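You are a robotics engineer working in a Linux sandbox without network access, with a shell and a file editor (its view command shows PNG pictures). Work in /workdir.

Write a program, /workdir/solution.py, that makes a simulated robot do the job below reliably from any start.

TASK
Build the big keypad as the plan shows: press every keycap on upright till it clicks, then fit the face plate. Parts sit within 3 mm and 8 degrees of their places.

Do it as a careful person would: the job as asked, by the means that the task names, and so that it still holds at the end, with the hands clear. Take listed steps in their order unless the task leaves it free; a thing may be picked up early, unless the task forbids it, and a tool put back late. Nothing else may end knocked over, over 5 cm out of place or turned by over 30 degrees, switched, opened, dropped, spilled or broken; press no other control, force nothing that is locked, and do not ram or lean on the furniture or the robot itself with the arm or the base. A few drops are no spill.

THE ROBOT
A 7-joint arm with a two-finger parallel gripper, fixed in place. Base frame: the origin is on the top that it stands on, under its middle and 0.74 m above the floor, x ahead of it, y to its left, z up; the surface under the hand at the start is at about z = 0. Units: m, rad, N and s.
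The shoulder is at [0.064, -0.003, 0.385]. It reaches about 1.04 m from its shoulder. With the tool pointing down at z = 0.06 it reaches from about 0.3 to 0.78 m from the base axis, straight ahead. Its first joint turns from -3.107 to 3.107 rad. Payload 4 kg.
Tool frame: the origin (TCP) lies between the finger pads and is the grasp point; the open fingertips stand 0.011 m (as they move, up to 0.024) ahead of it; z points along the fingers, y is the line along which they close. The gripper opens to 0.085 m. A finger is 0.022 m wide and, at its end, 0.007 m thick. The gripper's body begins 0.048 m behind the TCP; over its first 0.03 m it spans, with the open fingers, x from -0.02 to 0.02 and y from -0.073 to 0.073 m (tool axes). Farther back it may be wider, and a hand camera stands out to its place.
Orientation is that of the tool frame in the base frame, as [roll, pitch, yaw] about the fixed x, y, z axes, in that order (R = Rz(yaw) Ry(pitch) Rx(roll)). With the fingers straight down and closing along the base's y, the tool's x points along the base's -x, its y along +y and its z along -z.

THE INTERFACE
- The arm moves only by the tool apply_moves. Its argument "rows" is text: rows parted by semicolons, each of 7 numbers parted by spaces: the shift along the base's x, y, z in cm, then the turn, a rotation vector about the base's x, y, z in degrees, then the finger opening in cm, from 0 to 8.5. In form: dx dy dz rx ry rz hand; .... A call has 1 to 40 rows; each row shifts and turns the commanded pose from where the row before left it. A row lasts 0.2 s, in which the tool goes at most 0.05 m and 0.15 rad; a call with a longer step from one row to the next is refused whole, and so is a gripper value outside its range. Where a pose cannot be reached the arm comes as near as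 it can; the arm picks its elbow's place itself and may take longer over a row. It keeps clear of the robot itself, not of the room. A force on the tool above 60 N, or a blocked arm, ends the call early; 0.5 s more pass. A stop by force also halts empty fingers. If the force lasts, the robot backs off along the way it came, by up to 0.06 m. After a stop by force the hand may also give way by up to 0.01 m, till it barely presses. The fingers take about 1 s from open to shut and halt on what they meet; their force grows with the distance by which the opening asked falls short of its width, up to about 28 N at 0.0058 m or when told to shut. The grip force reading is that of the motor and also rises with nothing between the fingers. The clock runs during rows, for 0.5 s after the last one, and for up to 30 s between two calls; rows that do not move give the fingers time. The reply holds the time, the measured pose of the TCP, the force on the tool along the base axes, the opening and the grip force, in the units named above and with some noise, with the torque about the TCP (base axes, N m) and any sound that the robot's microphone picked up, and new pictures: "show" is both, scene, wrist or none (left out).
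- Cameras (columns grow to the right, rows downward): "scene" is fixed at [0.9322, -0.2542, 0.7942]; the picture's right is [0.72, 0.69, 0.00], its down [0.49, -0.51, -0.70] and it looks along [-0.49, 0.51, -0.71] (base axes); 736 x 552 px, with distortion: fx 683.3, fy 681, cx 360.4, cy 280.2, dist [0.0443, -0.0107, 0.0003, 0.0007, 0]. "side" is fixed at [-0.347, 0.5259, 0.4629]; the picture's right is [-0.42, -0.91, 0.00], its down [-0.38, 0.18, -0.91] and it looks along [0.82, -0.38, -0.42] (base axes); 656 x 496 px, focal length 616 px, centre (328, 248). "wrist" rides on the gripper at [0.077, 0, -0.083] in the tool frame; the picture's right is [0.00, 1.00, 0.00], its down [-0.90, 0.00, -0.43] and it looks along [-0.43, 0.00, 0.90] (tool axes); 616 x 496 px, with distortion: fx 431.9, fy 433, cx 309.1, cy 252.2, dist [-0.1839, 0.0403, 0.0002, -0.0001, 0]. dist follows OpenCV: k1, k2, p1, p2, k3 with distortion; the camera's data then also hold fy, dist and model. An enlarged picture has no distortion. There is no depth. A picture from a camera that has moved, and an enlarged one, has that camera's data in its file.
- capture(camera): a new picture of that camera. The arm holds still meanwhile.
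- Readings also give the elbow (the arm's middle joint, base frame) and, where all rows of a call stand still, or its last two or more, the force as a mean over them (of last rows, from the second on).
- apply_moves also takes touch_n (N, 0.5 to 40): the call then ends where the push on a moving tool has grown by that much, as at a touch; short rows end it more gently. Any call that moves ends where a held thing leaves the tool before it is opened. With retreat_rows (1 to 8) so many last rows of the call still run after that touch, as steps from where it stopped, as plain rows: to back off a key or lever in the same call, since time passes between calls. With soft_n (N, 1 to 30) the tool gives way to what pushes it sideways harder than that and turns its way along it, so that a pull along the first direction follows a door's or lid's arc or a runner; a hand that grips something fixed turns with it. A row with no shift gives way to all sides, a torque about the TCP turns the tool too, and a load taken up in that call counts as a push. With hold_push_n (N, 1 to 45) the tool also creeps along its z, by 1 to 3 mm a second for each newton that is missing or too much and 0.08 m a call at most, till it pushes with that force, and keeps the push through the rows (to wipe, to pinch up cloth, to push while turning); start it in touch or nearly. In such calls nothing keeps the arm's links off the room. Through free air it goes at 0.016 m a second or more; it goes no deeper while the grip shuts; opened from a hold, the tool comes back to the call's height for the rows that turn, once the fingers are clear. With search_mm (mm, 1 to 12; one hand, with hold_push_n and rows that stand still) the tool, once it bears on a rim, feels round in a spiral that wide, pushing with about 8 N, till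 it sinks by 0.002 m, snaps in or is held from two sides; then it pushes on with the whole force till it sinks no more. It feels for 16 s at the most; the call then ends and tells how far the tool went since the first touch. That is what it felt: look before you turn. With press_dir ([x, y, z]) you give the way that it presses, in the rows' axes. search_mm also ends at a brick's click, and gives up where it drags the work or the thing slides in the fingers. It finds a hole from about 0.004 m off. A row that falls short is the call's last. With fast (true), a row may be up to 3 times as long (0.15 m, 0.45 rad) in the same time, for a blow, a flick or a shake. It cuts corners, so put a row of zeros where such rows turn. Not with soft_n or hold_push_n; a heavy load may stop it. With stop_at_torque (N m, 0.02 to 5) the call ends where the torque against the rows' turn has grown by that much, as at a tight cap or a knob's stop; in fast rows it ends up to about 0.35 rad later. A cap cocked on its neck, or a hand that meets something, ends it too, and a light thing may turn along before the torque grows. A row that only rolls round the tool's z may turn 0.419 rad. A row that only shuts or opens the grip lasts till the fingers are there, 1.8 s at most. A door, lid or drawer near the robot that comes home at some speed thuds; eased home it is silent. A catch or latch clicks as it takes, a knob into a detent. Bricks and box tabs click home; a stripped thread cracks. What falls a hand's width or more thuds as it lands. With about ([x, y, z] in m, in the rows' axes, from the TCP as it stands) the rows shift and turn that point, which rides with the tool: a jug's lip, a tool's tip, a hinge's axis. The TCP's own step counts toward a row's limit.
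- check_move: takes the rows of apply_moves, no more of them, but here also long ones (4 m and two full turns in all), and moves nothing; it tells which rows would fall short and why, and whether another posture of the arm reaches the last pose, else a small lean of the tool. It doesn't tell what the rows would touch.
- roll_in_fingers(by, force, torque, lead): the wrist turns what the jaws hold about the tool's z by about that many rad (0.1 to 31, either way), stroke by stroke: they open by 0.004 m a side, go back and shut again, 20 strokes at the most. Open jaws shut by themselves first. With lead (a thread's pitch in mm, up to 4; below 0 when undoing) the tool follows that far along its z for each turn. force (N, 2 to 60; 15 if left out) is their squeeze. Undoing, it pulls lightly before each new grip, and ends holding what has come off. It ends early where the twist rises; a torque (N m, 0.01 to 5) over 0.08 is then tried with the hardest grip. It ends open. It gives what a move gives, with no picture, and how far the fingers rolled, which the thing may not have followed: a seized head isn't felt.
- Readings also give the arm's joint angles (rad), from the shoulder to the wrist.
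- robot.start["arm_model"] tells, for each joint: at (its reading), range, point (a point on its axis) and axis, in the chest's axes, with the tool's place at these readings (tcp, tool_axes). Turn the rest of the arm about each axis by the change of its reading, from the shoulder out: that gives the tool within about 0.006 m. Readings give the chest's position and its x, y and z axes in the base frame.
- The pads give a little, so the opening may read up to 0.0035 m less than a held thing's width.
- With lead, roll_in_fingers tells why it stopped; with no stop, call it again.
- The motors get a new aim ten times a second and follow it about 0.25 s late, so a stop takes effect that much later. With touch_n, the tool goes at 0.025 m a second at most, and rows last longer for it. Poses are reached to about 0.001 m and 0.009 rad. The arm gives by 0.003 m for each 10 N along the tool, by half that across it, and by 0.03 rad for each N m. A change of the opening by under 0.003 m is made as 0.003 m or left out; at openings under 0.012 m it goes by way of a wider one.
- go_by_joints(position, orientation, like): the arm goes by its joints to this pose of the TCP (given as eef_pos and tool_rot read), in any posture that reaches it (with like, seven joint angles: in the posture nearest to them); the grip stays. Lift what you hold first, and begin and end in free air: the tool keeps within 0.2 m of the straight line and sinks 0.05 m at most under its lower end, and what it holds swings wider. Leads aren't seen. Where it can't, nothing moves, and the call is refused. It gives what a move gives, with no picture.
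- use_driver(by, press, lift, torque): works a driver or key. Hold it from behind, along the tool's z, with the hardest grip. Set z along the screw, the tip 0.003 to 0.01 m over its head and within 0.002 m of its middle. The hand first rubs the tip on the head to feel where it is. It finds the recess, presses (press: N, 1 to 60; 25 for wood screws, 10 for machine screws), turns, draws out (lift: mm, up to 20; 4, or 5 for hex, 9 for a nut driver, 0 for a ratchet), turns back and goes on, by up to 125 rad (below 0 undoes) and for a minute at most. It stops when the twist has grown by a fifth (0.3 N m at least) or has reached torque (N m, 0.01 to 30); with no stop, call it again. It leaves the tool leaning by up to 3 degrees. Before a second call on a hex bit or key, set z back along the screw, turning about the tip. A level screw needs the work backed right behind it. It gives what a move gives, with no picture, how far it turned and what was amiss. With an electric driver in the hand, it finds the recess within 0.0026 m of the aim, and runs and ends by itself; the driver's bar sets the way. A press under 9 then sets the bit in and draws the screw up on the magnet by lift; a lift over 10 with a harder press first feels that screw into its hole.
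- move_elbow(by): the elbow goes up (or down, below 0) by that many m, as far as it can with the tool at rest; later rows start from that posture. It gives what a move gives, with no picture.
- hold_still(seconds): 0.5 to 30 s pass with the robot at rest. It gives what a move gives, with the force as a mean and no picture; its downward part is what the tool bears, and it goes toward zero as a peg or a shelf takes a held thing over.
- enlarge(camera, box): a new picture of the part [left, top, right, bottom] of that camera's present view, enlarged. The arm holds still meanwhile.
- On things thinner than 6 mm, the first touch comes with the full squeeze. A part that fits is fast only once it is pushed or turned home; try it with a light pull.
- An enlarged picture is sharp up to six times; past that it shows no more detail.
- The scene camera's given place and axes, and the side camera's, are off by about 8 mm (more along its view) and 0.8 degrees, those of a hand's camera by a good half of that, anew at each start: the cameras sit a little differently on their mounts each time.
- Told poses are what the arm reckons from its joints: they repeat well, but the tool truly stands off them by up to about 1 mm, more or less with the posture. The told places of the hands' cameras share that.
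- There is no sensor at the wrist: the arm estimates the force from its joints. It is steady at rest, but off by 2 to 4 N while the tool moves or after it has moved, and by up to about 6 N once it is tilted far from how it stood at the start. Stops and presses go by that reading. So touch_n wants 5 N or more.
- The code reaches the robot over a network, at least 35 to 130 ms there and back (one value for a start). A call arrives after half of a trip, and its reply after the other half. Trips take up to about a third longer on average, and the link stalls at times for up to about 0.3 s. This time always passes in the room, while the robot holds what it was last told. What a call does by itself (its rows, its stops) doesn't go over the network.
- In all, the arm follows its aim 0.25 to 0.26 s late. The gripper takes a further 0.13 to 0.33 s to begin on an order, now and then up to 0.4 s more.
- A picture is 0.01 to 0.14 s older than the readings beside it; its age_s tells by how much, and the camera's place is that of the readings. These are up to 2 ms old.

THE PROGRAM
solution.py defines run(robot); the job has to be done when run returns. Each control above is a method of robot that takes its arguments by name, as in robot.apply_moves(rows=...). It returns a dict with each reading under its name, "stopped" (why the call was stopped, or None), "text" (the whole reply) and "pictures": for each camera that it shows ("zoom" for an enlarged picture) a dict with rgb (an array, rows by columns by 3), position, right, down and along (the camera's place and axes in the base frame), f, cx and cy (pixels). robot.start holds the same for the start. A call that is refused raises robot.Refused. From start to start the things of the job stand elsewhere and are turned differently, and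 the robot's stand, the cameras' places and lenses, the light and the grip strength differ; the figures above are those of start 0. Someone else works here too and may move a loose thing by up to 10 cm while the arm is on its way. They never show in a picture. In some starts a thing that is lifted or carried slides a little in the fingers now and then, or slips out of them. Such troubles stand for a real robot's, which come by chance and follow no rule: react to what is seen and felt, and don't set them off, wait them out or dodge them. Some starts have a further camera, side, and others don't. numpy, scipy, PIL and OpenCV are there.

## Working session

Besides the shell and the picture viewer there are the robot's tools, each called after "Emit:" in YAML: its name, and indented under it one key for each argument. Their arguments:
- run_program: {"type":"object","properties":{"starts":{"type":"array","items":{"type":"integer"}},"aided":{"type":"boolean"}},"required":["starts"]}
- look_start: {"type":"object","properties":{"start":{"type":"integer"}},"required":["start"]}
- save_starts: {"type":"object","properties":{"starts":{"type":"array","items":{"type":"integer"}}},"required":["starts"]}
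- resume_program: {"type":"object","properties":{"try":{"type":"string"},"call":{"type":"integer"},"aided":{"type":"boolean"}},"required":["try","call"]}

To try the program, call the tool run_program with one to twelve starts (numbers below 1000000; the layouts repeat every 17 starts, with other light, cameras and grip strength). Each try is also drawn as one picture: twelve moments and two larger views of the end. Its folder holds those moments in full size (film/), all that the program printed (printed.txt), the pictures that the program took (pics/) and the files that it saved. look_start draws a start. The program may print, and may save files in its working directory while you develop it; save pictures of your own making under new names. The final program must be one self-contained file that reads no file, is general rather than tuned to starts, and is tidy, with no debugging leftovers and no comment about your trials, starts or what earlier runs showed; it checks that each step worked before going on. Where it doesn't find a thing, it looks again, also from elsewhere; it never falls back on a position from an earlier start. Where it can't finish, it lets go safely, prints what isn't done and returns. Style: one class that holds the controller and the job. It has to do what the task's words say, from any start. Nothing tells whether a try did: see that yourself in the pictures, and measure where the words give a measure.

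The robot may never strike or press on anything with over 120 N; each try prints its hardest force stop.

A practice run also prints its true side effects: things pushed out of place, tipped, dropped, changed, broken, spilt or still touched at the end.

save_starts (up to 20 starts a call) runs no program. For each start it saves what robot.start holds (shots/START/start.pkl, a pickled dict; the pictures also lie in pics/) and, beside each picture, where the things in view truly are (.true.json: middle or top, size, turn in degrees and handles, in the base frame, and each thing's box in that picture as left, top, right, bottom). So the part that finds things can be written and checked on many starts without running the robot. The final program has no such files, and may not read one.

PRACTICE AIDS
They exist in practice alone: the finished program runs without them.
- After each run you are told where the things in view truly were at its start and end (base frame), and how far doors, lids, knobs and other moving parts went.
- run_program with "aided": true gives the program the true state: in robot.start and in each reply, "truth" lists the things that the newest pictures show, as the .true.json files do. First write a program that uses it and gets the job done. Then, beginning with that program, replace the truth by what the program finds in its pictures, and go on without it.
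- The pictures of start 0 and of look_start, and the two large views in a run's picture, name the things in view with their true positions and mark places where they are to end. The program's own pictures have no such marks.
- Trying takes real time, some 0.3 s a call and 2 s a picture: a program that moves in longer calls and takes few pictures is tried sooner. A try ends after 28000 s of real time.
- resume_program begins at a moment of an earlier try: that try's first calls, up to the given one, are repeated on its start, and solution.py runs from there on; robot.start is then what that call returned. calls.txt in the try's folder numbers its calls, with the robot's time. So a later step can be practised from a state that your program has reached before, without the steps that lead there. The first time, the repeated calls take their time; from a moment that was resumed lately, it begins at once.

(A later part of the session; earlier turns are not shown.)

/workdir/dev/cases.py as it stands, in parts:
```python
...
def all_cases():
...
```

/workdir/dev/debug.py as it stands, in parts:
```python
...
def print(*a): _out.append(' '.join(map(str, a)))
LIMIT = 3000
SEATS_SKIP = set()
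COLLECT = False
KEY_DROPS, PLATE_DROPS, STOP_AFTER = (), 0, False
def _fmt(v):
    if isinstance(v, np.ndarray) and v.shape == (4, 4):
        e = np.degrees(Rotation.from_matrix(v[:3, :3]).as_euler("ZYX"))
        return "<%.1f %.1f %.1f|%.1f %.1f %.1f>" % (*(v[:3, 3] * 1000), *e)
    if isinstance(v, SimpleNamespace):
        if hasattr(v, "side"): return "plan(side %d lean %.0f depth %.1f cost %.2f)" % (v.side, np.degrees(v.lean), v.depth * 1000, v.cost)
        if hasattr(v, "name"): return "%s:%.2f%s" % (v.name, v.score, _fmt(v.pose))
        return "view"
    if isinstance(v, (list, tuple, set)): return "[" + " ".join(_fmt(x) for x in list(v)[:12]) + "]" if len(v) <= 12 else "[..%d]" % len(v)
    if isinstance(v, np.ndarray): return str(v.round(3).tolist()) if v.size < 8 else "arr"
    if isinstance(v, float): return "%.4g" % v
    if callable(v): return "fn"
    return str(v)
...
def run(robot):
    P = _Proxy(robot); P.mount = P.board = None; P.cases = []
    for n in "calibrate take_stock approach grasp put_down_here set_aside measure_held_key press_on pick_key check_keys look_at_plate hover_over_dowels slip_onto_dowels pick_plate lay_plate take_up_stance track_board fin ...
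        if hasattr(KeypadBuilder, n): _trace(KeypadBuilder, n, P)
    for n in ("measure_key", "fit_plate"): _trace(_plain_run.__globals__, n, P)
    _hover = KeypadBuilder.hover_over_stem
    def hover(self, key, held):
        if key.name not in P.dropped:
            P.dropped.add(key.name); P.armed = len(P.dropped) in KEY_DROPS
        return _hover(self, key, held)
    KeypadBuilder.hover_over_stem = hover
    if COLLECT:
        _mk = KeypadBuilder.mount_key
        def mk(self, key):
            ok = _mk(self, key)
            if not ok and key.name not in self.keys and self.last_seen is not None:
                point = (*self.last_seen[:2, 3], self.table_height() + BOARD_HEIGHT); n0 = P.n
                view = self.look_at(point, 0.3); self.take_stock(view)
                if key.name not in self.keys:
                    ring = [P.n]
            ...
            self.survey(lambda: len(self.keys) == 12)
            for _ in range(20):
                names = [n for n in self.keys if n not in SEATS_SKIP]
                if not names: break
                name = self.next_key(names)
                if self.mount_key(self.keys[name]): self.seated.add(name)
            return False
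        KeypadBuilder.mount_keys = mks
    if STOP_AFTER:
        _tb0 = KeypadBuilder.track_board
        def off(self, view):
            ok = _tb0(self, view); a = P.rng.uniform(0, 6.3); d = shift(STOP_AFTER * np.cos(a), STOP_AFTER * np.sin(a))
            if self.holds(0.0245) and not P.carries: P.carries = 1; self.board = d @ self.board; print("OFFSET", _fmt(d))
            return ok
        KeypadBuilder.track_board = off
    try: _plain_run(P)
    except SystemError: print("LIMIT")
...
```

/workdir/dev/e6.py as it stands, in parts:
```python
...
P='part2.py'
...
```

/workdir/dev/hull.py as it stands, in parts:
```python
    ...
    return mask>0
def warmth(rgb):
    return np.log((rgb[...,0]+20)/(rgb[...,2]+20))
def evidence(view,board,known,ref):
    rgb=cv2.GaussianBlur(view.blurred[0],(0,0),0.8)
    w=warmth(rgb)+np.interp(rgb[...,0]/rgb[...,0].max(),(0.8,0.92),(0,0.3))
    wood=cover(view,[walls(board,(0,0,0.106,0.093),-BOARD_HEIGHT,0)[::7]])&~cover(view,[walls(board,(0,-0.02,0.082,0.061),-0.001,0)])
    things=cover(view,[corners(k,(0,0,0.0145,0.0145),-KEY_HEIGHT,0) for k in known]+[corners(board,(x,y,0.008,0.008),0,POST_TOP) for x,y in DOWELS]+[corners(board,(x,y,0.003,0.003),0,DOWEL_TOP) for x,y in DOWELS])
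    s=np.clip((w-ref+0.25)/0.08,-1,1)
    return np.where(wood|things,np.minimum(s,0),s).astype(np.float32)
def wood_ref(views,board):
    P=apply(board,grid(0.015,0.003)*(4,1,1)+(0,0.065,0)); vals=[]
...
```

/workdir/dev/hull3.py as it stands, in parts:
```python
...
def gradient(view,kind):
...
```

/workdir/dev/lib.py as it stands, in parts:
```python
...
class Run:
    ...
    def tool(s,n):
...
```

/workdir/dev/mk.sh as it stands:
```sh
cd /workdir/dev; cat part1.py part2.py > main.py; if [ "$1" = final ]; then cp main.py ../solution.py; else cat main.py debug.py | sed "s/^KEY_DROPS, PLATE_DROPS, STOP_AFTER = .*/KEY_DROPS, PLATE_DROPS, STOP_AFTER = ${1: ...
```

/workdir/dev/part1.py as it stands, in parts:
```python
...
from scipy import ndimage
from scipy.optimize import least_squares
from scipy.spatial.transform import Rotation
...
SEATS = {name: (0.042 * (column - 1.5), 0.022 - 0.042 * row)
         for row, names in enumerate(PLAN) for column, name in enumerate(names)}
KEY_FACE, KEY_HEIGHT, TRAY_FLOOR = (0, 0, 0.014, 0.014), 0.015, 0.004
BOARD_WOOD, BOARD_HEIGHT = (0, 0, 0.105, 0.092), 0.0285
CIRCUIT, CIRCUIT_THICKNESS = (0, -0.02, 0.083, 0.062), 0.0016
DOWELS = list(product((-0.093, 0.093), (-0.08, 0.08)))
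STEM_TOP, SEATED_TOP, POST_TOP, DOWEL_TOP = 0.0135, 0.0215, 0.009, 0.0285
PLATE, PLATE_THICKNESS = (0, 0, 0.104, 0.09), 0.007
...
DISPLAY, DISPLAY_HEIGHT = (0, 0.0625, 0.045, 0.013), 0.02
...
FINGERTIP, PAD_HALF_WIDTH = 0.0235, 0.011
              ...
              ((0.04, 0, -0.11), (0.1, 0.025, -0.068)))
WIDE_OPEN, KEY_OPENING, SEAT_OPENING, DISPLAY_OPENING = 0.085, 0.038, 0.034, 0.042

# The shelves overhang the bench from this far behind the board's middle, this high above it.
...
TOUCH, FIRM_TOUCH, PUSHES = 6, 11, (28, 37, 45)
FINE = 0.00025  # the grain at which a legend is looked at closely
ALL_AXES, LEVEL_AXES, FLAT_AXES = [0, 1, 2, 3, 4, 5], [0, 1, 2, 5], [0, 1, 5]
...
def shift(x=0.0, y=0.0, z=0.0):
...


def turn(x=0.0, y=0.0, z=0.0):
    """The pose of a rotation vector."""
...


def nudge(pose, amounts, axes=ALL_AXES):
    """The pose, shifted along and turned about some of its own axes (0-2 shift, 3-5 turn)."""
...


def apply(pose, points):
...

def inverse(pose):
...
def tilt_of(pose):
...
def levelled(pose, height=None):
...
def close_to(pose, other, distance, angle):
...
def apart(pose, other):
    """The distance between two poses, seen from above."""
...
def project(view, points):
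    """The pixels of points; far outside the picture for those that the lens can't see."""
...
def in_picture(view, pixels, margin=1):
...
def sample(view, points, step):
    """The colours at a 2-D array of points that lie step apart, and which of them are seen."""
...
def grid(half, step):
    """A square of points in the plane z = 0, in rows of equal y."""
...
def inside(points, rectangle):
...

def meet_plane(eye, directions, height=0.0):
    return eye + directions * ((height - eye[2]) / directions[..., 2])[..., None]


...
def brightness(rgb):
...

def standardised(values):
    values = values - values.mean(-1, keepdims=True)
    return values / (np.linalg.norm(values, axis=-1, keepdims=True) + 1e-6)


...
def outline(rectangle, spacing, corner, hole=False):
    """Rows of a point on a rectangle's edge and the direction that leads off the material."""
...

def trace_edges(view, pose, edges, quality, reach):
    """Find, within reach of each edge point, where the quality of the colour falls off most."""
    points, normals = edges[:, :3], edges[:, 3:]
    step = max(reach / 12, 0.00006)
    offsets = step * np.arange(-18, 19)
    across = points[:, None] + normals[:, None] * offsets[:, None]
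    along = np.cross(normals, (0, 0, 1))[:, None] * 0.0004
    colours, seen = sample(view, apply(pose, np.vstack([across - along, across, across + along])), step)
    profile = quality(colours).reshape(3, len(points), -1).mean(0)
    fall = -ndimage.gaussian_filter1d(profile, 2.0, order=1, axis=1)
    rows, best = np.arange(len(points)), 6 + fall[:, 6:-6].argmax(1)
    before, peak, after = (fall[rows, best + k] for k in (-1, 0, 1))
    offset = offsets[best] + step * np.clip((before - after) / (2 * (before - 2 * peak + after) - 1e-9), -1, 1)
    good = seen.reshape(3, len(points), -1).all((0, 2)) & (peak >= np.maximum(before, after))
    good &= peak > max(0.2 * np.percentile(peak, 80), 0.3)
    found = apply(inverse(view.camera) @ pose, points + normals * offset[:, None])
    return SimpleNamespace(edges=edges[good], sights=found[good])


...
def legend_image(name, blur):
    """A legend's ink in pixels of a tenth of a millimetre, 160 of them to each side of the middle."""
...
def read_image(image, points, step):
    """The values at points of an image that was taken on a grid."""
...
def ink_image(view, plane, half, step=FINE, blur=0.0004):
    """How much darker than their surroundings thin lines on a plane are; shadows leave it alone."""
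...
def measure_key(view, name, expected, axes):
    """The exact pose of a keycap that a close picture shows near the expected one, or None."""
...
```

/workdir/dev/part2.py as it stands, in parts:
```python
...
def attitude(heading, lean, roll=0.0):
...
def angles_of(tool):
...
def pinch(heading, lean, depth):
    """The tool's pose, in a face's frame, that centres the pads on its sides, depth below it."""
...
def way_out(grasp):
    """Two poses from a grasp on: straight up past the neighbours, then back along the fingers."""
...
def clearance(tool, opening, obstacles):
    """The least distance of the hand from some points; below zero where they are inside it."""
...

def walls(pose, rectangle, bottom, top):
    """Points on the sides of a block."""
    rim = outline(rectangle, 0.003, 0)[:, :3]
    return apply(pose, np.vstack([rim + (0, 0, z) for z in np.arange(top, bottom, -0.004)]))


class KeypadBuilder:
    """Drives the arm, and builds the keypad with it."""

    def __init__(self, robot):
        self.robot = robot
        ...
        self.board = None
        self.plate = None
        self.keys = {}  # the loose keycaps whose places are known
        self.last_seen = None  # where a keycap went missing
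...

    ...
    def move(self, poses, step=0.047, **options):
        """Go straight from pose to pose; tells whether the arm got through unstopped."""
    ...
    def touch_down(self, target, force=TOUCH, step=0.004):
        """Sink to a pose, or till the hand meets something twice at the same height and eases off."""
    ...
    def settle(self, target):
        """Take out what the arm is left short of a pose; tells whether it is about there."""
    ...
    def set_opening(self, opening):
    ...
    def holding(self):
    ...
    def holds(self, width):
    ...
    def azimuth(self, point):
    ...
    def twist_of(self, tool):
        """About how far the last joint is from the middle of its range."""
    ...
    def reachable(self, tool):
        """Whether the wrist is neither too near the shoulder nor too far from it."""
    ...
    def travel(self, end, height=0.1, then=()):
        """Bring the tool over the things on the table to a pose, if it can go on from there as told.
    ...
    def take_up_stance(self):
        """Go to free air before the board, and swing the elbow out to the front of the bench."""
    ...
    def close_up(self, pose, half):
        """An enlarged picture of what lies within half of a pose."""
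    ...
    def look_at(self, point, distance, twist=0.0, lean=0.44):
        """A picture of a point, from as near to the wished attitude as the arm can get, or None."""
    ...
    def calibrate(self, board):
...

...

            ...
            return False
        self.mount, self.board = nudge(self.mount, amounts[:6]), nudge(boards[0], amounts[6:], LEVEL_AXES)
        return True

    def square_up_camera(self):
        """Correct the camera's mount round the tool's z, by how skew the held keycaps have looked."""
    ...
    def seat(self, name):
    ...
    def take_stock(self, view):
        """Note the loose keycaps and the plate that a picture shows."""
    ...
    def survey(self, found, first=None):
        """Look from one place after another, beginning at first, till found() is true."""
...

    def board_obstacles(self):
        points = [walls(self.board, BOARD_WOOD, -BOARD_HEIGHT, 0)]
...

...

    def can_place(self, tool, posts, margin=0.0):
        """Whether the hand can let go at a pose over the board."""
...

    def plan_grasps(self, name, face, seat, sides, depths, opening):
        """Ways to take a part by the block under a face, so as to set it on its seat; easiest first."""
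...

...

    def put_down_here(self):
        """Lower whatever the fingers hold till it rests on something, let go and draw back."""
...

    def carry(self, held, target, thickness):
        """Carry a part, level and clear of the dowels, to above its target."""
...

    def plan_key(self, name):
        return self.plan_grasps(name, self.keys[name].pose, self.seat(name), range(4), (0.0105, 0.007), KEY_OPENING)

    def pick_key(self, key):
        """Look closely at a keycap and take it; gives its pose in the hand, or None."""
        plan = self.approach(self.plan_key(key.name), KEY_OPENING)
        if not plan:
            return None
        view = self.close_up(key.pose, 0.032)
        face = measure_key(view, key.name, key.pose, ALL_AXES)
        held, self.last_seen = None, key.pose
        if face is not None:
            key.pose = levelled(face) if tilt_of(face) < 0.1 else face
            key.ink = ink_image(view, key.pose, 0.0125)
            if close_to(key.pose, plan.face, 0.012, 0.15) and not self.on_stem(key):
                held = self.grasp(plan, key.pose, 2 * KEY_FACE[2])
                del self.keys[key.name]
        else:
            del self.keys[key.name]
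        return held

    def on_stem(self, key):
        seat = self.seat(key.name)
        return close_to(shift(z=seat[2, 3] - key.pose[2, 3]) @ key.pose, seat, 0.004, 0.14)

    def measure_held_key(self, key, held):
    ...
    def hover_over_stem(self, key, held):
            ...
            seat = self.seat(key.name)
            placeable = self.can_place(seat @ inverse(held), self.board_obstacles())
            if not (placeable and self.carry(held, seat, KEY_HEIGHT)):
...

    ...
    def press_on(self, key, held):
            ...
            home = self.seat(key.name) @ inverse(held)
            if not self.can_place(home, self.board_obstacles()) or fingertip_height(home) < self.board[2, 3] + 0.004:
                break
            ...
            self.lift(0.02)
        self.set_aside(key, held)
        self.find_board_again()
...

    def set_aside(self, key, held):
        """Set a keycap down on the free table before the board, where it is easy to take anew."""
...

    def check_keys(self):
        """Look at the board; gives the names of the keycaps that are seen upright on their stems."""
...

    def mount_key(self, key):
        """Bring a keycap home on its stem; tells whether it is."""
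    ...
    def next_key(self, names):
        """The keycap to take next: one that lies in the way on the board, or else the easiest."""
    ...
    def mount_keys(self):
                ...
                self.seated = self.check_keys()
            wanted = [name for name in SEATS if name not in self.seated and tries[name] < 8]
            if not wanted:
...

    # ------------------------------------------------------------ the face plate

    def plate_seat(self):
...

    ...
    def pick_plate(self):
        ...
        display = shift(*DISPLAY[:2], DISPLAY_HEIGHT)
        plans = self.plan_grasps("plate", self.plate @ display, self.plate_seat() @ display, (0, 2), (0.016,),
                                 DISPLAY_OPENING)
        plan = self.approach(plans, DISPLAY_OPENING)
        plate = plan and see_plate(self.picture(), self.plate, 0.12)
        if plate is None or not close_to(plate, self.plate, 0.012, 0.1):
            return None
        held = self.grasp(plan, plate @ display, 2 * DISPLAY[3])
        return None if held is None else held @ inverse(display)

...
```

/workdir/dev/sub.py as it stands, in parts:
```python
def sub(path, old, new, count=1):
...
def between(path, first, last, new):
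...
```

```bash
cd /workdir/dev; python3 - <<'E'
from sub import *
P1,P2='part1.py','part2.py'
sub(P1,'from scipy.optimize import least_squares','from scipy.optimize import differential_evolution, least_squares')
sub(P1,'''BOARD_WOOD, BOARD_HEIGHT =''','''KEY_HALF, SOCKET = np.array([*KEY_FACE[2:], KEY_HEIGHT / 2]), (0, 0, 0.004, 0.004)
BOARD_WOOD, BOARD_HEIGHT =''')
sub(P1,'''WIDE_OPEN, KEY_OPENING, SEAT_OPENING, DISPLAY_OPENING = 0.085, 0.038, 0.034, 0.042
''','''WIDE_OPEN, SEAT_OPENING, KEY_PLAY, DISPLAY_PLAY = 0.085, 0.034, 0.01, 0.016
LEANS = np.radians(np.arange(-35, 56, 5))  # at which the hand still clears the table
''')
sub(P1,'''FINE = 0.00025''','''TIPPED = 0.3  # the tilt from which a keycap is first set upright on the table
FINE = 0.00025''')
sub(P1,'''def meet_plane(''','''def lattice(halves, step):
    """A block of points, indexed along x, y and z."""
    lines = [step * np.arange(-round(half / step), round(half / step) + 1) for half in halves]
    return np.stack(np.meshgrid(*lines, indexing="ij"), -1)


def meet_plane(''')
sub(P1,'''def standardised(''','''def warmth(rgb):
    return np.log((rgb[..., 0] + 20) / (rgb[..., 2] + 20))


def yellowness(rgb):
    """A hue that shade leaves alone, and by which card differs from wood."""
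    return np.log(rgb + 3) @ (-1, 1.7, -0.7)


def standardised(''')
# walls moves to the outlines
s=open(P2).read(); a=s.index('def walls('); b=s.index('class KeypadBuilder'); open(P2,'w').write(s[:a]+s[b:])
sub(P1,'''def trace_edges(''','''def walls(pose, rectangle, bottom, top):
    """Points on the sides of a block."""
    rim = outline(rectangle, 0.003, 0)[:, :3]
    heights = np.linspace(top, bottom, 2 + int((top - bottom) / 0.0055))
    return apply(pose, np.vstack([rim + (0, 0, z) for z in heights]))


def trace_edges(''')
open(P1,'a').write('''

# ---------------------------------------------------------------- a keycap that has tipped over

def covered(view, blocks):
    """The part of a picture that some blocks cover; each is given by points on it."""
    mask = np.zeros(view.size[::-1], np.uint8)
    for points in blocks:
        pixels = np.rint(project(view, points)).astype(np.int32)
        pixels = pixels[in_picture(view, pixels, margin=-2000)]
        if len(pixels):
            cv2.fillConvexPoly(mask, cv2.convexHull(pixels), 1)
    return mask > 0


def stray_card(view, board, wood_warmth, blocks):
    """A picture's votes: 1 where it shows card beside the known blocks, 0 on these, else below 0."""
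    colours = cv2.GaussianBlur(view.blurred[0], (0, 0), 0.8)
    washed_out = np.interp(colours[..., 0] / colours[..., 0].max(), (0.8, 0.92), (0, 0.3))
    votes = np.clip((warmth(colours) + washed_out - wood_warmth + 0.25) / 0.08, -1, 1)
    wood = ndimage.maximum_filter(covered(view, [walls(board, BOARD_WOOD, -BOARD_HEIGHT, 0)])
                                  & ~covered(view, [walls(board, CIRCUIT, -CIRCUIT_THICKNESS, 0)]), 3)
    if wood.any():
        hue = yellowness(colours[wood])
        votes[wood] = np.minimum(votes[wood], np.clip((hue - np.median(hue) - 0.025) / 0.04, -0.4, 1))
    return np.where(ndimage.maximum_filter(covered(view, blocks), 3), np.minimum(votes, 0), votes)


def edge_strength(view):
    light = np.log(cv2.GaussianBlur(view.blurred[0], (0, 0), 0.8) + 20)
    return np.minimum(np.linalg.norm(np.gradient(light, axis=(0, 1)), axis=0).mean(-1) / 0.09, 1)


def tally(views, images, points):
    """For each point of a lattice, the mean of what the views' images hold where they see it."""
    rows = points.reshape(len(points), -1, 3)
    return np.mean([cv2.remap(np.float32(image), np.float32(project(view, rows)), None, cv2.INTER_LINEAR)
                    for view, image in zip(views, images)], axis=0).reshape(points.shape[:-1])


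def fit_block(views, votes, middle):
    """The pose near a point at which a keycap's block best fills the card and meets edges, and its score."""
    step, points = 0.001, lattice([0.036] * 3, 0.001) + middle
    card = tally(views, votes, points)
    contours = card + 4 * tally(views, map(edge_strength, views), points)
    mesh = lattice((1, 1, 1), 1 / 3).reshape(-1, 3)
    outwards = np.trunc(1.01 * mesh)
    faces, edges = (np.abs(outwards).sum(1) == count for count in (1, 2))

    def rotations(guesses):
        return Rotation.from_euler("ZYZ", guesses[3:].T).as_matrix()

    def misfit(guesses):
        def mean(volume, part, beyond):
            places = (mesh * KEY_HALF + outwards * beyond)[part] @ rotations(guesses).transpose(0, 2, 1)
            indices = (places + guesses[:3].T[:, None]) / step + len(points) // 2
            return ndimage.map_coordinates(volume, indices.T, order=1, mode="nearest").mean(0)

        return 0.8 * mean(contours, edges, 0.0016) - mean(contours, edges, -0.0004) - mean(card, faces, -0.001)

    bounds = [(-0.012, 0.012)] * 3 + [(-np.pi, np.pi), (0, 1.7), (-0.9, 0.9)]
    best = differential_evolution(misfit, bounds, strategy="currenttobest1bin", popsize=60, maxiter=80, tol=0.001,
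                                  recombination=0.9, seed=0, polish=False, updating="deferred", vectorized=True)
    pose = shift(*(middle + best.x[:3]))
    pose[:3, :3] = rotations(best.x)
    return pose, -best.fun


def legend_side_up(views, middle, names):
    """The pose of a block, turned over if need be so that z points to its legend, not to its socket."""
    step, points = 0.0005, grid(0.0115, 0.0005)
    socket = ndimage.gaussian_filter(np.float32(inside(points, SOCKET)), 2)
    legends = [np.rot90(read_image(legend_image(name, 0.001), points, 1e-4), quarters)
               for name, quarters in product(names, range(4))]

    def lead(pose):
        face, total = pose @ shift(z=KEY_HEIGHT / 2), 0
        for view in views:
            eye = (inverse(face) @ view.camera)[:3, 3]
            if eye[2] > 0.3 * np.linalg.norm(eye):
                dark = -brightness(sample(view, apply(face, grid(KEY_FACE[2], step)), step)[0])
                likeness = [cv2.matchTemplate(dark, np.float32(mark), cv2.TM_CCOEFF_NORMED).max()
                            for mark in [socket, *legends]]
                total += max(likeness[1:]) ** 3 - likeness[0] ** 3
        return total

    return max((middle, middle @ turn(x=np.pi)), key=lead)


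def see_tipped_key(views, votes, place, names):
    """The pose of the middle of a keycap that pictures from all round show tipped near a place, or None."""
    points = lattice((0.16, 0.16, 0.03), 0.003) + place
    card = ndimage.gaussian_filter(tally(views, votes, points), 1.7, mode="nearest")
    peaks = (card > 0.3) & (card == ndimage.maximum_filter(card, 9))
    fits = [fit_block(views, votes, middle) for middle in points[peaks][np.argsort(-card[peaks])[:5]]]
    poses = [legend_side_up(views, pose, names) for pose, score in sorted(fits, key=lambda fit: -fit[1])
             if score > 1.7]
    return next((pose for pose in poses if tilt_of(pose) > TIPPED), None)
''')

# ---- the controller
sub(P2,'''        self.plate = None
        self.keys = {}''','''        self.wood_warmth = None
        self.plate = None
        self.keys = {}''')
sub(P2,'''        self.mount, self.board = nudge(self.mount, amounts[:6]), nudge(boards[0], amounts[6:], LEVEL_AXES)
''','''        self.mount, self.board = nudge(self.mount, amounts[:6]), nudge(boards[0], amounts[6:], LEVEL_AXES)
        bare_wood = apply(self.board @ shift(*DISPLAY[:2]), grid(0.015, 0.003))
        self.wood_warmth = np.median([warmth(sample(view, bare_wood, 0.003)[0]) for view in views])
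''')
between(P2,'    def board_obstacles(self):','    def can_place(','''    def posts(self):
        return [walls(self.board, (x, y, half, half), bottom, top) for x, y in DOWELS
                for half, bottom, top in ((0.008, 0, POST_TOP), (0.003, POST_TOP, DOWEL_TOP))]

    def blocks(self, name=None):
        """Points on each of the posts, the known keycaps and the display, but for the named part."""
        faces = [key.pose for key in self.keys.values() if key.name != name] + list(map(self.seat, self.seated))
        blocks = self.posts() + [walls(face, KEY_FACE, -KEY_HEIGHT, 0) for face in faces]
        if self.plate is not None and name != "plate":
            blocks.append(walls(self.plate, DISPLAY, 0, DISPLAY_HEIGHT))
        return blocks

    def obstacles(self, name=None):
        """Points on all that is known to stand on the table, but for the named part."""
        points = self.blocks(name) + [walls(self.board, BOARD_WOOD, -BOARD_HEIGHT, 0)]
        points += [walls(self.board, (*SEATS[bare], 0.005, 0.005), 0, STEM_TOP) for bare in set(SEATS) - self.seated]
        if self.plate is not None and name != "plate":
            points.append(walls(self.plate, PLATE, -PLATE_THICKNESS, 0))
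        return np.vstack(points)

''')
between(P2,'    def plan_grasps(','    def put_down_here(','''    def grasp_cost(self, grasp, room):
        """What speaks against a grasp: a twisted wrist, little room round the hand, and earlier failures."""
        tips = shift(z=FINGERTIP)
        failures = [failure for failure in self.failed_grasps if apart(failure @ tips, grasp @ tips) < 0.015]
        return (0.08 * abs(self.twist_of(grasp)) + 150 * max(0, 0.004 - room)
                + sum(1.0 for failure in failures if abs(failure[:3, 1] @ grasp[:3, 1]) > 0.9)
                + sum(0.5 for failure in failures if close_to(failure, grasp, 0.01, 0.1)))

    def plan_grasps(self, name, face, seat, sides, depths, width, play):
        """Ways to take a part by the block under a face, so as to set it on its seat; easiest first."""
        obstacles, posts = nearest(self.obstacles(name), face), np.vstack(self.posts())
        plans = []
        for side, lean, depth in product(sides, LEANS, depths):
            grip = pinch(side * np.pi / 2, lean, depth)
            grasp, placed = face @ grip, seat @ grip
            if all(map(self.reachable, [grasp] + way_out(grasp))):
                cost = (abs(lean) + 60 * (depths[0] - depth)
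                        + self.grasp_cost(grasp, clearance(grasp, width + play, obstacles))
                        + (0.06 * abs(self.twist_of(placed)) if self.can_place(placed, posts, 0.0015) else 0.5))
                plans.append(SimpleNamespace(part=face, grip=grip, width=width, opening=width + play,
                                             leeway=depth - 0.0045, cost=cost))
        return sorted(plans, key=lambda plan: plan.cost)

    def approach(self, plans):
        """Go to the ready pose of the first plan that the arm can follow with some play; gives it."""
        for plan in plans[:80]:
            self.opening, grasp = plan.opening, plan.part @ plan.grip
            raised, ready = way_out(grasp)
            play = [shift(x, y) @ grasp for x, y in product((-0.002, 0.002), repeat=2)]
            if self.travel(ready, then=[raised, *play]):
                return plan
        self.take_up_stance()
        return None

    def grasp(self, plan, part):
        """Come down on a part from the ready pose, take it and lift it; gives its pose in the hand."""
        grasp = part @ plan.grip
        raised, ready = way_out(grasp)
        if self.move([ready, raised, raised], step=0.015, touch_n=FIRM_TOUCH) and self.settle(raised):
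            self.touch_down(grasp)
            if self.tool[2, 3] - grasp[2, 3] < plan.leeway:
                self.set_opening(0.0)
                if self.holds(plan.width):
                    held = inverse(self.tool) @ part
                    held[1, 3] = 0  # the pads centre it
                    if self.move(way_out(self.tool), step=0.02) and self.holds(plan.width):
                        return held
                    self.put_down_here()
                    return None
                self.set_opening(max(plan.opening, self.reading["gripper_width"] + 0.004))
        self.failed_grasps.append(grasp)
        self.move(way_out(self.tool))
        return None

''')
sub(P2,'class KeypadBuilder:','''def nearest(points, pose):
    """Those of some points that the hand may come near when it works at a pose."""
    return points[np.argsort(np.linalg.norm(points - pose[:3, 3], axis=1))[:4000]]


class KeypadBuilder:''')
between(P2,'    def plan_key(','    def on_stem(','''    def plan_key(self, name):
        return self.plan_grasps(name, self.keys[name].pose, self.seat(name), range(4), (0.0105, 0.007),
                                2 * KEY_FACE[2], KEY_PLAY)

    def pick_key(self, key):
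        """Look closely at a keycap and take it; gives its pose in the hand, or None."""
        plan = self.approach(self.plan_key(key.name))
        if not plan:
            return None
        view = self.close_up(key.pose, 0.032)
        face = measure_key(view, key.name, key.pose, ALL_AXES)
        self.last_seen = self.keys.pop(key.name).pose
        if face is None:
            return None
        if tilt_of(face) > TIPPED:
            self.turn_key(face @ shift(z=-KEY_HEIGHT / 2))
            return None
        key.pose = levelled(face) if tilt_of(face) < 0.1 else face
        key.ink = ink_image(view, key.pose, 0.0125)
        if close_to(key.pose, plan.part, 0.012, 0.15) and not self.on_stem(key):
            return self.grasp(plan, key.pose)
        self.keys[key.name] = key
        return None

''')
sub(P2,'self.can_place(seat @ inverse(held), self.board_obstacles())','self.can_place(seat @ inverse(held), np.vstack(self.posts()))')
sub(P2,'if not self.can_place(home, self.board_obstacles()) or fingertip','if not self.can_place(home, np.vstack(self.posts())) or fingertip')
sub(P2,'self.set_aside(key, held)','self.set_aside(held)')
between(P2,'    def set_aside(','    def check_keys(','''    def set_aside(self, held):
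        """Set a keycap down on the free table before the board, with this pose in the hand level."""
        self.move([self.tool])
        obstacles = self.obstacles()
        for twist, y, x in product((0, 1, -1), (-0.17, -0.24, -0.31), (0.08, 0.0, 0.16, -0.08)):
            point = apply(self.board, (x, y, KEY_HEIGHT - BOARD_HEIGHT))
            spot = shift(*point) @ turn(z=self.azimuth(point) + twist - angles_of(inverse(held))[0])
            placed = spot @ inverse(held)
            free = self.reachable(placed) and clearance(placed, WIDE_OPEN, obstacles) > 0.015
            if self.holding() and free and self.carry(held, spot, KEY_HEIGHT):
                break
        self.last_seen = self.tool @ held
        self.put_down_here()

    def plan_turns(self, middle):
        """Ways to take a tipped keycap and set it down upright, or else on its side; best first.

        Set down askew, it settles by itself: on its broad underside even from a steep angle.
        """
        lowest = middle[2, 3] - np.abs(middle[2, :3]) @ KEY_HALF
        floor = grid(0.15, 0.006).reshape(-1, 3) + (*middle[:2, 3], lowest)
        obstacles = np.vstack([nearest(self.obstacles(), middle), floor])
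        plans = []
        for rest, lean in product(Rotation.create_group("O").as_rotvec(), np.radians(np.arange(-70, 91, 5))):
            upright, set_lean = turn(*rest)[2, 2], np.clip(lean, LEANS[0], LEANS[-1])
            facing_middle, askew = turn(*-rest) @ attitude(0, lean), abs(lean - set_lean)
            _, pick_lean, roll = angles_of(middle @ facing_middle)
            if not LEANS[0] <= pick_lean <= LEANS[-1] or abs(roll) > 0.7 or askew > (0.62 if upright > 0.5 else 0.2):
                continue
            width = 2 * np.abs(facing_middle[:3, 1]) @ KEY_HALF
            for beyond, aside in product((0.003, 0, -0.003), (0, -0.004, 0.004)):
                grip = facing_middle @ shift(aside, 0, beyond - FINGERTIP)
                room = clearance(middle @ grip, width + KEY_PLAY, obstacles)
                cost = (0.2 * (abs(pick_lean) + abs(set_lean) + abs(roll)) + 0.5 * askew - upright
                        - 30 * beyond + 20 * abs(aside) + self.grasp_cost(middle @ grip, room) + 3 * (room < 0.001))
                plans.append(SimpleNamespace(part=middle, grip=grip, width=width, opening=width + KEY_PLAY,
                                             leeway=beyond + 0.007, set_lean=set_lean, cost=cost))
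        return sorted((plan for plan in plans if self.reachable(middle @ plan.grip)), key=lambda plan: plan.cost)

    def turn_key(self, middle):
        """Take a tipped keycap, and set it down on the free table turned as far as the hand can."""
        self.last_seen = middle
        plan = self.approach(self.plan_turns(middle))
        held = plan and self.grasp(plan, middle)
        if held is not None:
            self.set_aside(shift(*held[:3, 3]) @ inverse(attitude(0, plan.set_lean)))

    def recover(self, names, in_doubt):
        """Look at where a keycap went missing, and turn it if it has tipped over; tells whether it had.

        A legend read from above settles it, unless that is in doubt; else the place is seen from all sides.
        """
        place = np.r_[self.last_seen[:2, 3], self.board[2, 3] + 0.008]
        above = self.look_at(place, 0.3)
        if above and not in_doubt:
            self.take_stock(above)
        if all(name in self.keys for name in names):
            return False
        around = [self.look_at(place, 0.3, twist, -0.26) for twist in np.radians(range(0, 360, 60))]
        views = list(filter(None, [above, *around]))
        votes = [stray_card(view, self.board, self.wood_warmth, self.blocks()) for view in views]
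        middle = see_tipped_key(views, votes, place, names) if len(views) >= 3 else None
        if middle is not None:
            self.turn_key(middle)
        return middle is not None

''')
between(P2,'''            wanted = [name for name in SEATS if name not in self.seated and tries''','''    # ------------------------------------------------------------ the face plate''','''            wanted = [name for name in SEATS if name not in self.seated and tries[name] < 12]
            if not wanted:
                return len(self.seated) == len(SEATS)
            lost = [name for name in wanted if name not in self.keys]
            if lost and self.last_seen is not None and self.recover(lost, max(map(tries.get, lost)) >= 5):
                tries.update({name: tries[name] + 1 for name in lost})
                continue
            if not self.survey(lambda: all(name in self.keys for name in wanted), self.last_seen):
                tries.update({name: tries[name] + 6 for name in wanted if name not in self.keys})
                wanted = [name for name in wanted if name in self.keys]
            if wanted:
                name = self.next_key(wanted)
                tries[name] += 1
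                if self.mount_key(self.keys[name]):
                    self.seated.add(name)

''')
between(P2,'        plans = self.plan_grasps("plate"','        plate = plan and see_plate','''        plan = self.approach(self.plan_grasps("plate", self.plate @ display, self.plate_seat() @ display, (0, 2),
                                              (0.016,), 2 * DISPLAY[3], DISPLAY_PLAY))
''')
sub(P2,'held = self.grasp(plan, plate @ display, 2 * DISPLAY[3])','held = self.grasp(plan, plate @ display)')

# ---- tracing
sub('debug.py','''if hasattr(v, "side"): return "plan(side %d lean %.0f depth %.1f cost %.2f)" % (v.side, np.degrees(v.lean), v.depth * 1000, v.cost)''','''if hasattr(v, "grip"): return "plan(%s set %.0f w %.0f lee %.1f cost %.2f)" % (np.degrees(angles_of(v.part @ v.grip)).round().tolist(), np.degrees(getattr(v, "set_lean", 0)), v.width * 1e3, v.leeway * 1e3, v.cost)''')
sub('debug.py','press_home right_key','press_home turn_key recover carry')
sub('debug.py','("measure_key", "fit_plate")','("measure_key", "fit_plate", "see_tipped_key", "fit_block")')
between('debug.py','    if COLLECT:','    if STOP_AFTER:','''    _rec = KeypadBuilder.recover
    def rec(self, names, in_doubt):
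        case = dict(name=names[0], n0=P.n, point=np.r_[self.last_seen[:2, 3], self.board[2, 3] + 0.008], board=self.board, blocks=self.blocks(), warmth=self.wood_warmth, keys={n: k.pose for n, k in self.keys.items()}, seated=set(self.seated), plate=self.plate)
        P.cases.append(case); r = _rec(self, names, in_doubt); case["n1"] = P.n
        return r
    KeypadBuilder.recover = rec
''')
sub('debug.py','\nSEATS_SKIP = set()\nCOLLECT = False','')
E
sh mk.sh "range(1,13), 0, False"; python3 unused.py
cat > chk.py <<'E'
from lib import *
from cases import all_cases
import time
C=all_cases()
for i in map(int,sys.argv[1:]):
    c=C[i]; t0=time.time(); views=[c['R'].view(n) for n in c['ring']]; t=c['truth']; B=c['board']
    from hull import wood_ref
    ref=wood_ref(views,B)
    blocks=[walls(B,(x,y,h,h),b,tp) for x,y in DOWELS for h,b,tp in((0.008,0,POST_TOP),(0.003,POST_TOP,DOWEL_TOP))]+[walls(k,KEY_FACE,-KEY_HEIGHT,0) for k in c['known']]
    votes=[stray_card(v,B,ref,blocks) for v in views]
    pose,sc=fit_block(views,votes,np.array(t['centre'])+0.004); pose=legend_side_up(views,pose,[c['name']])
    m=see_tipped_key(views,votes,np.array(c['point'])+(0,0,0.008),[c['name']])
    print(i,c['name'],t['tilt'],'%.2f d%.1f t%.0f'%(sc,np.linalg.norm(pose[:3,3]-t['centre'])*1e3,np.degrees(tilt_of(pose))),'| first',None if m is None else round(np.linalg.norm(m[:3,3]-t['centre'])*1e3,1),'%.0fs'%(time.time()-t0),flush=True)
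E
export OMP_NUM_THREADS=1; (python3 chk.py $(seq 0 10) > o1.txt 2>&1 & python3 chk.py $(seq 11 21) > o2.txt 2>&1; wait); cat o1.txt o2.txt
```

```text
fn __init__
fn __init__
fn __getattr__
1689 351 41
0 Confirm 28 2.75 d1.2 t25 | first 1.6 3s
1 2 90 2.60 d1.4 t88 | first 1.4 3s
2 1 154 2.23 d0.8 t154 | first 94.3 3s
3 Clear 90 2.39 d1.2 t90 | first 93.4 5s
4 5 90 2.07 d1.1 t88 | first 60.7 6s
5 Confirm 134 2.64 d1.4 t137 | first 1.3 2s
6 9 34 2.74 d0.6 t30 | first 0.6 3s
7 8 26 1.95 d7.3 t44 | first 169.8 4s
8 4 180 2.74 d1.0 t175 | first 1.0 5s
9 1 149 2.73 d1.0 t150 | first 1.1 2s
10 4 90 2.48 d0.9 t88 | first 0.9 3s
11 Cancel 23 2.93 d1.6 t23 | first 1.1 3s
12 7 90 2.36 d1.0 t86 | first 0.8 3s
13 Clear 180 2.78 d0.6 t178 | first 0.8 6s
14 6 138 2.93 d0.6 t141 | first 97.4 5s
15 Confirm 90 2.66 d1.0 t88 | first 1.2 3s
16 3 42 2.35 d1.7 t40 | first 2.0 5s
17 Cancel 34 2.32 d1.9 t43 | first 54.0 5s
18 4 55 2.37 d1.4 t53 | first 1.4 3s
19 2 26 1.33 d2.9 t27 | first 52.7 4s
20 5 161 2.28 d3.4 t162 | first 2.8 3s
21 3 180 2.87 d3.5 t178 | first 3.7 5s
```

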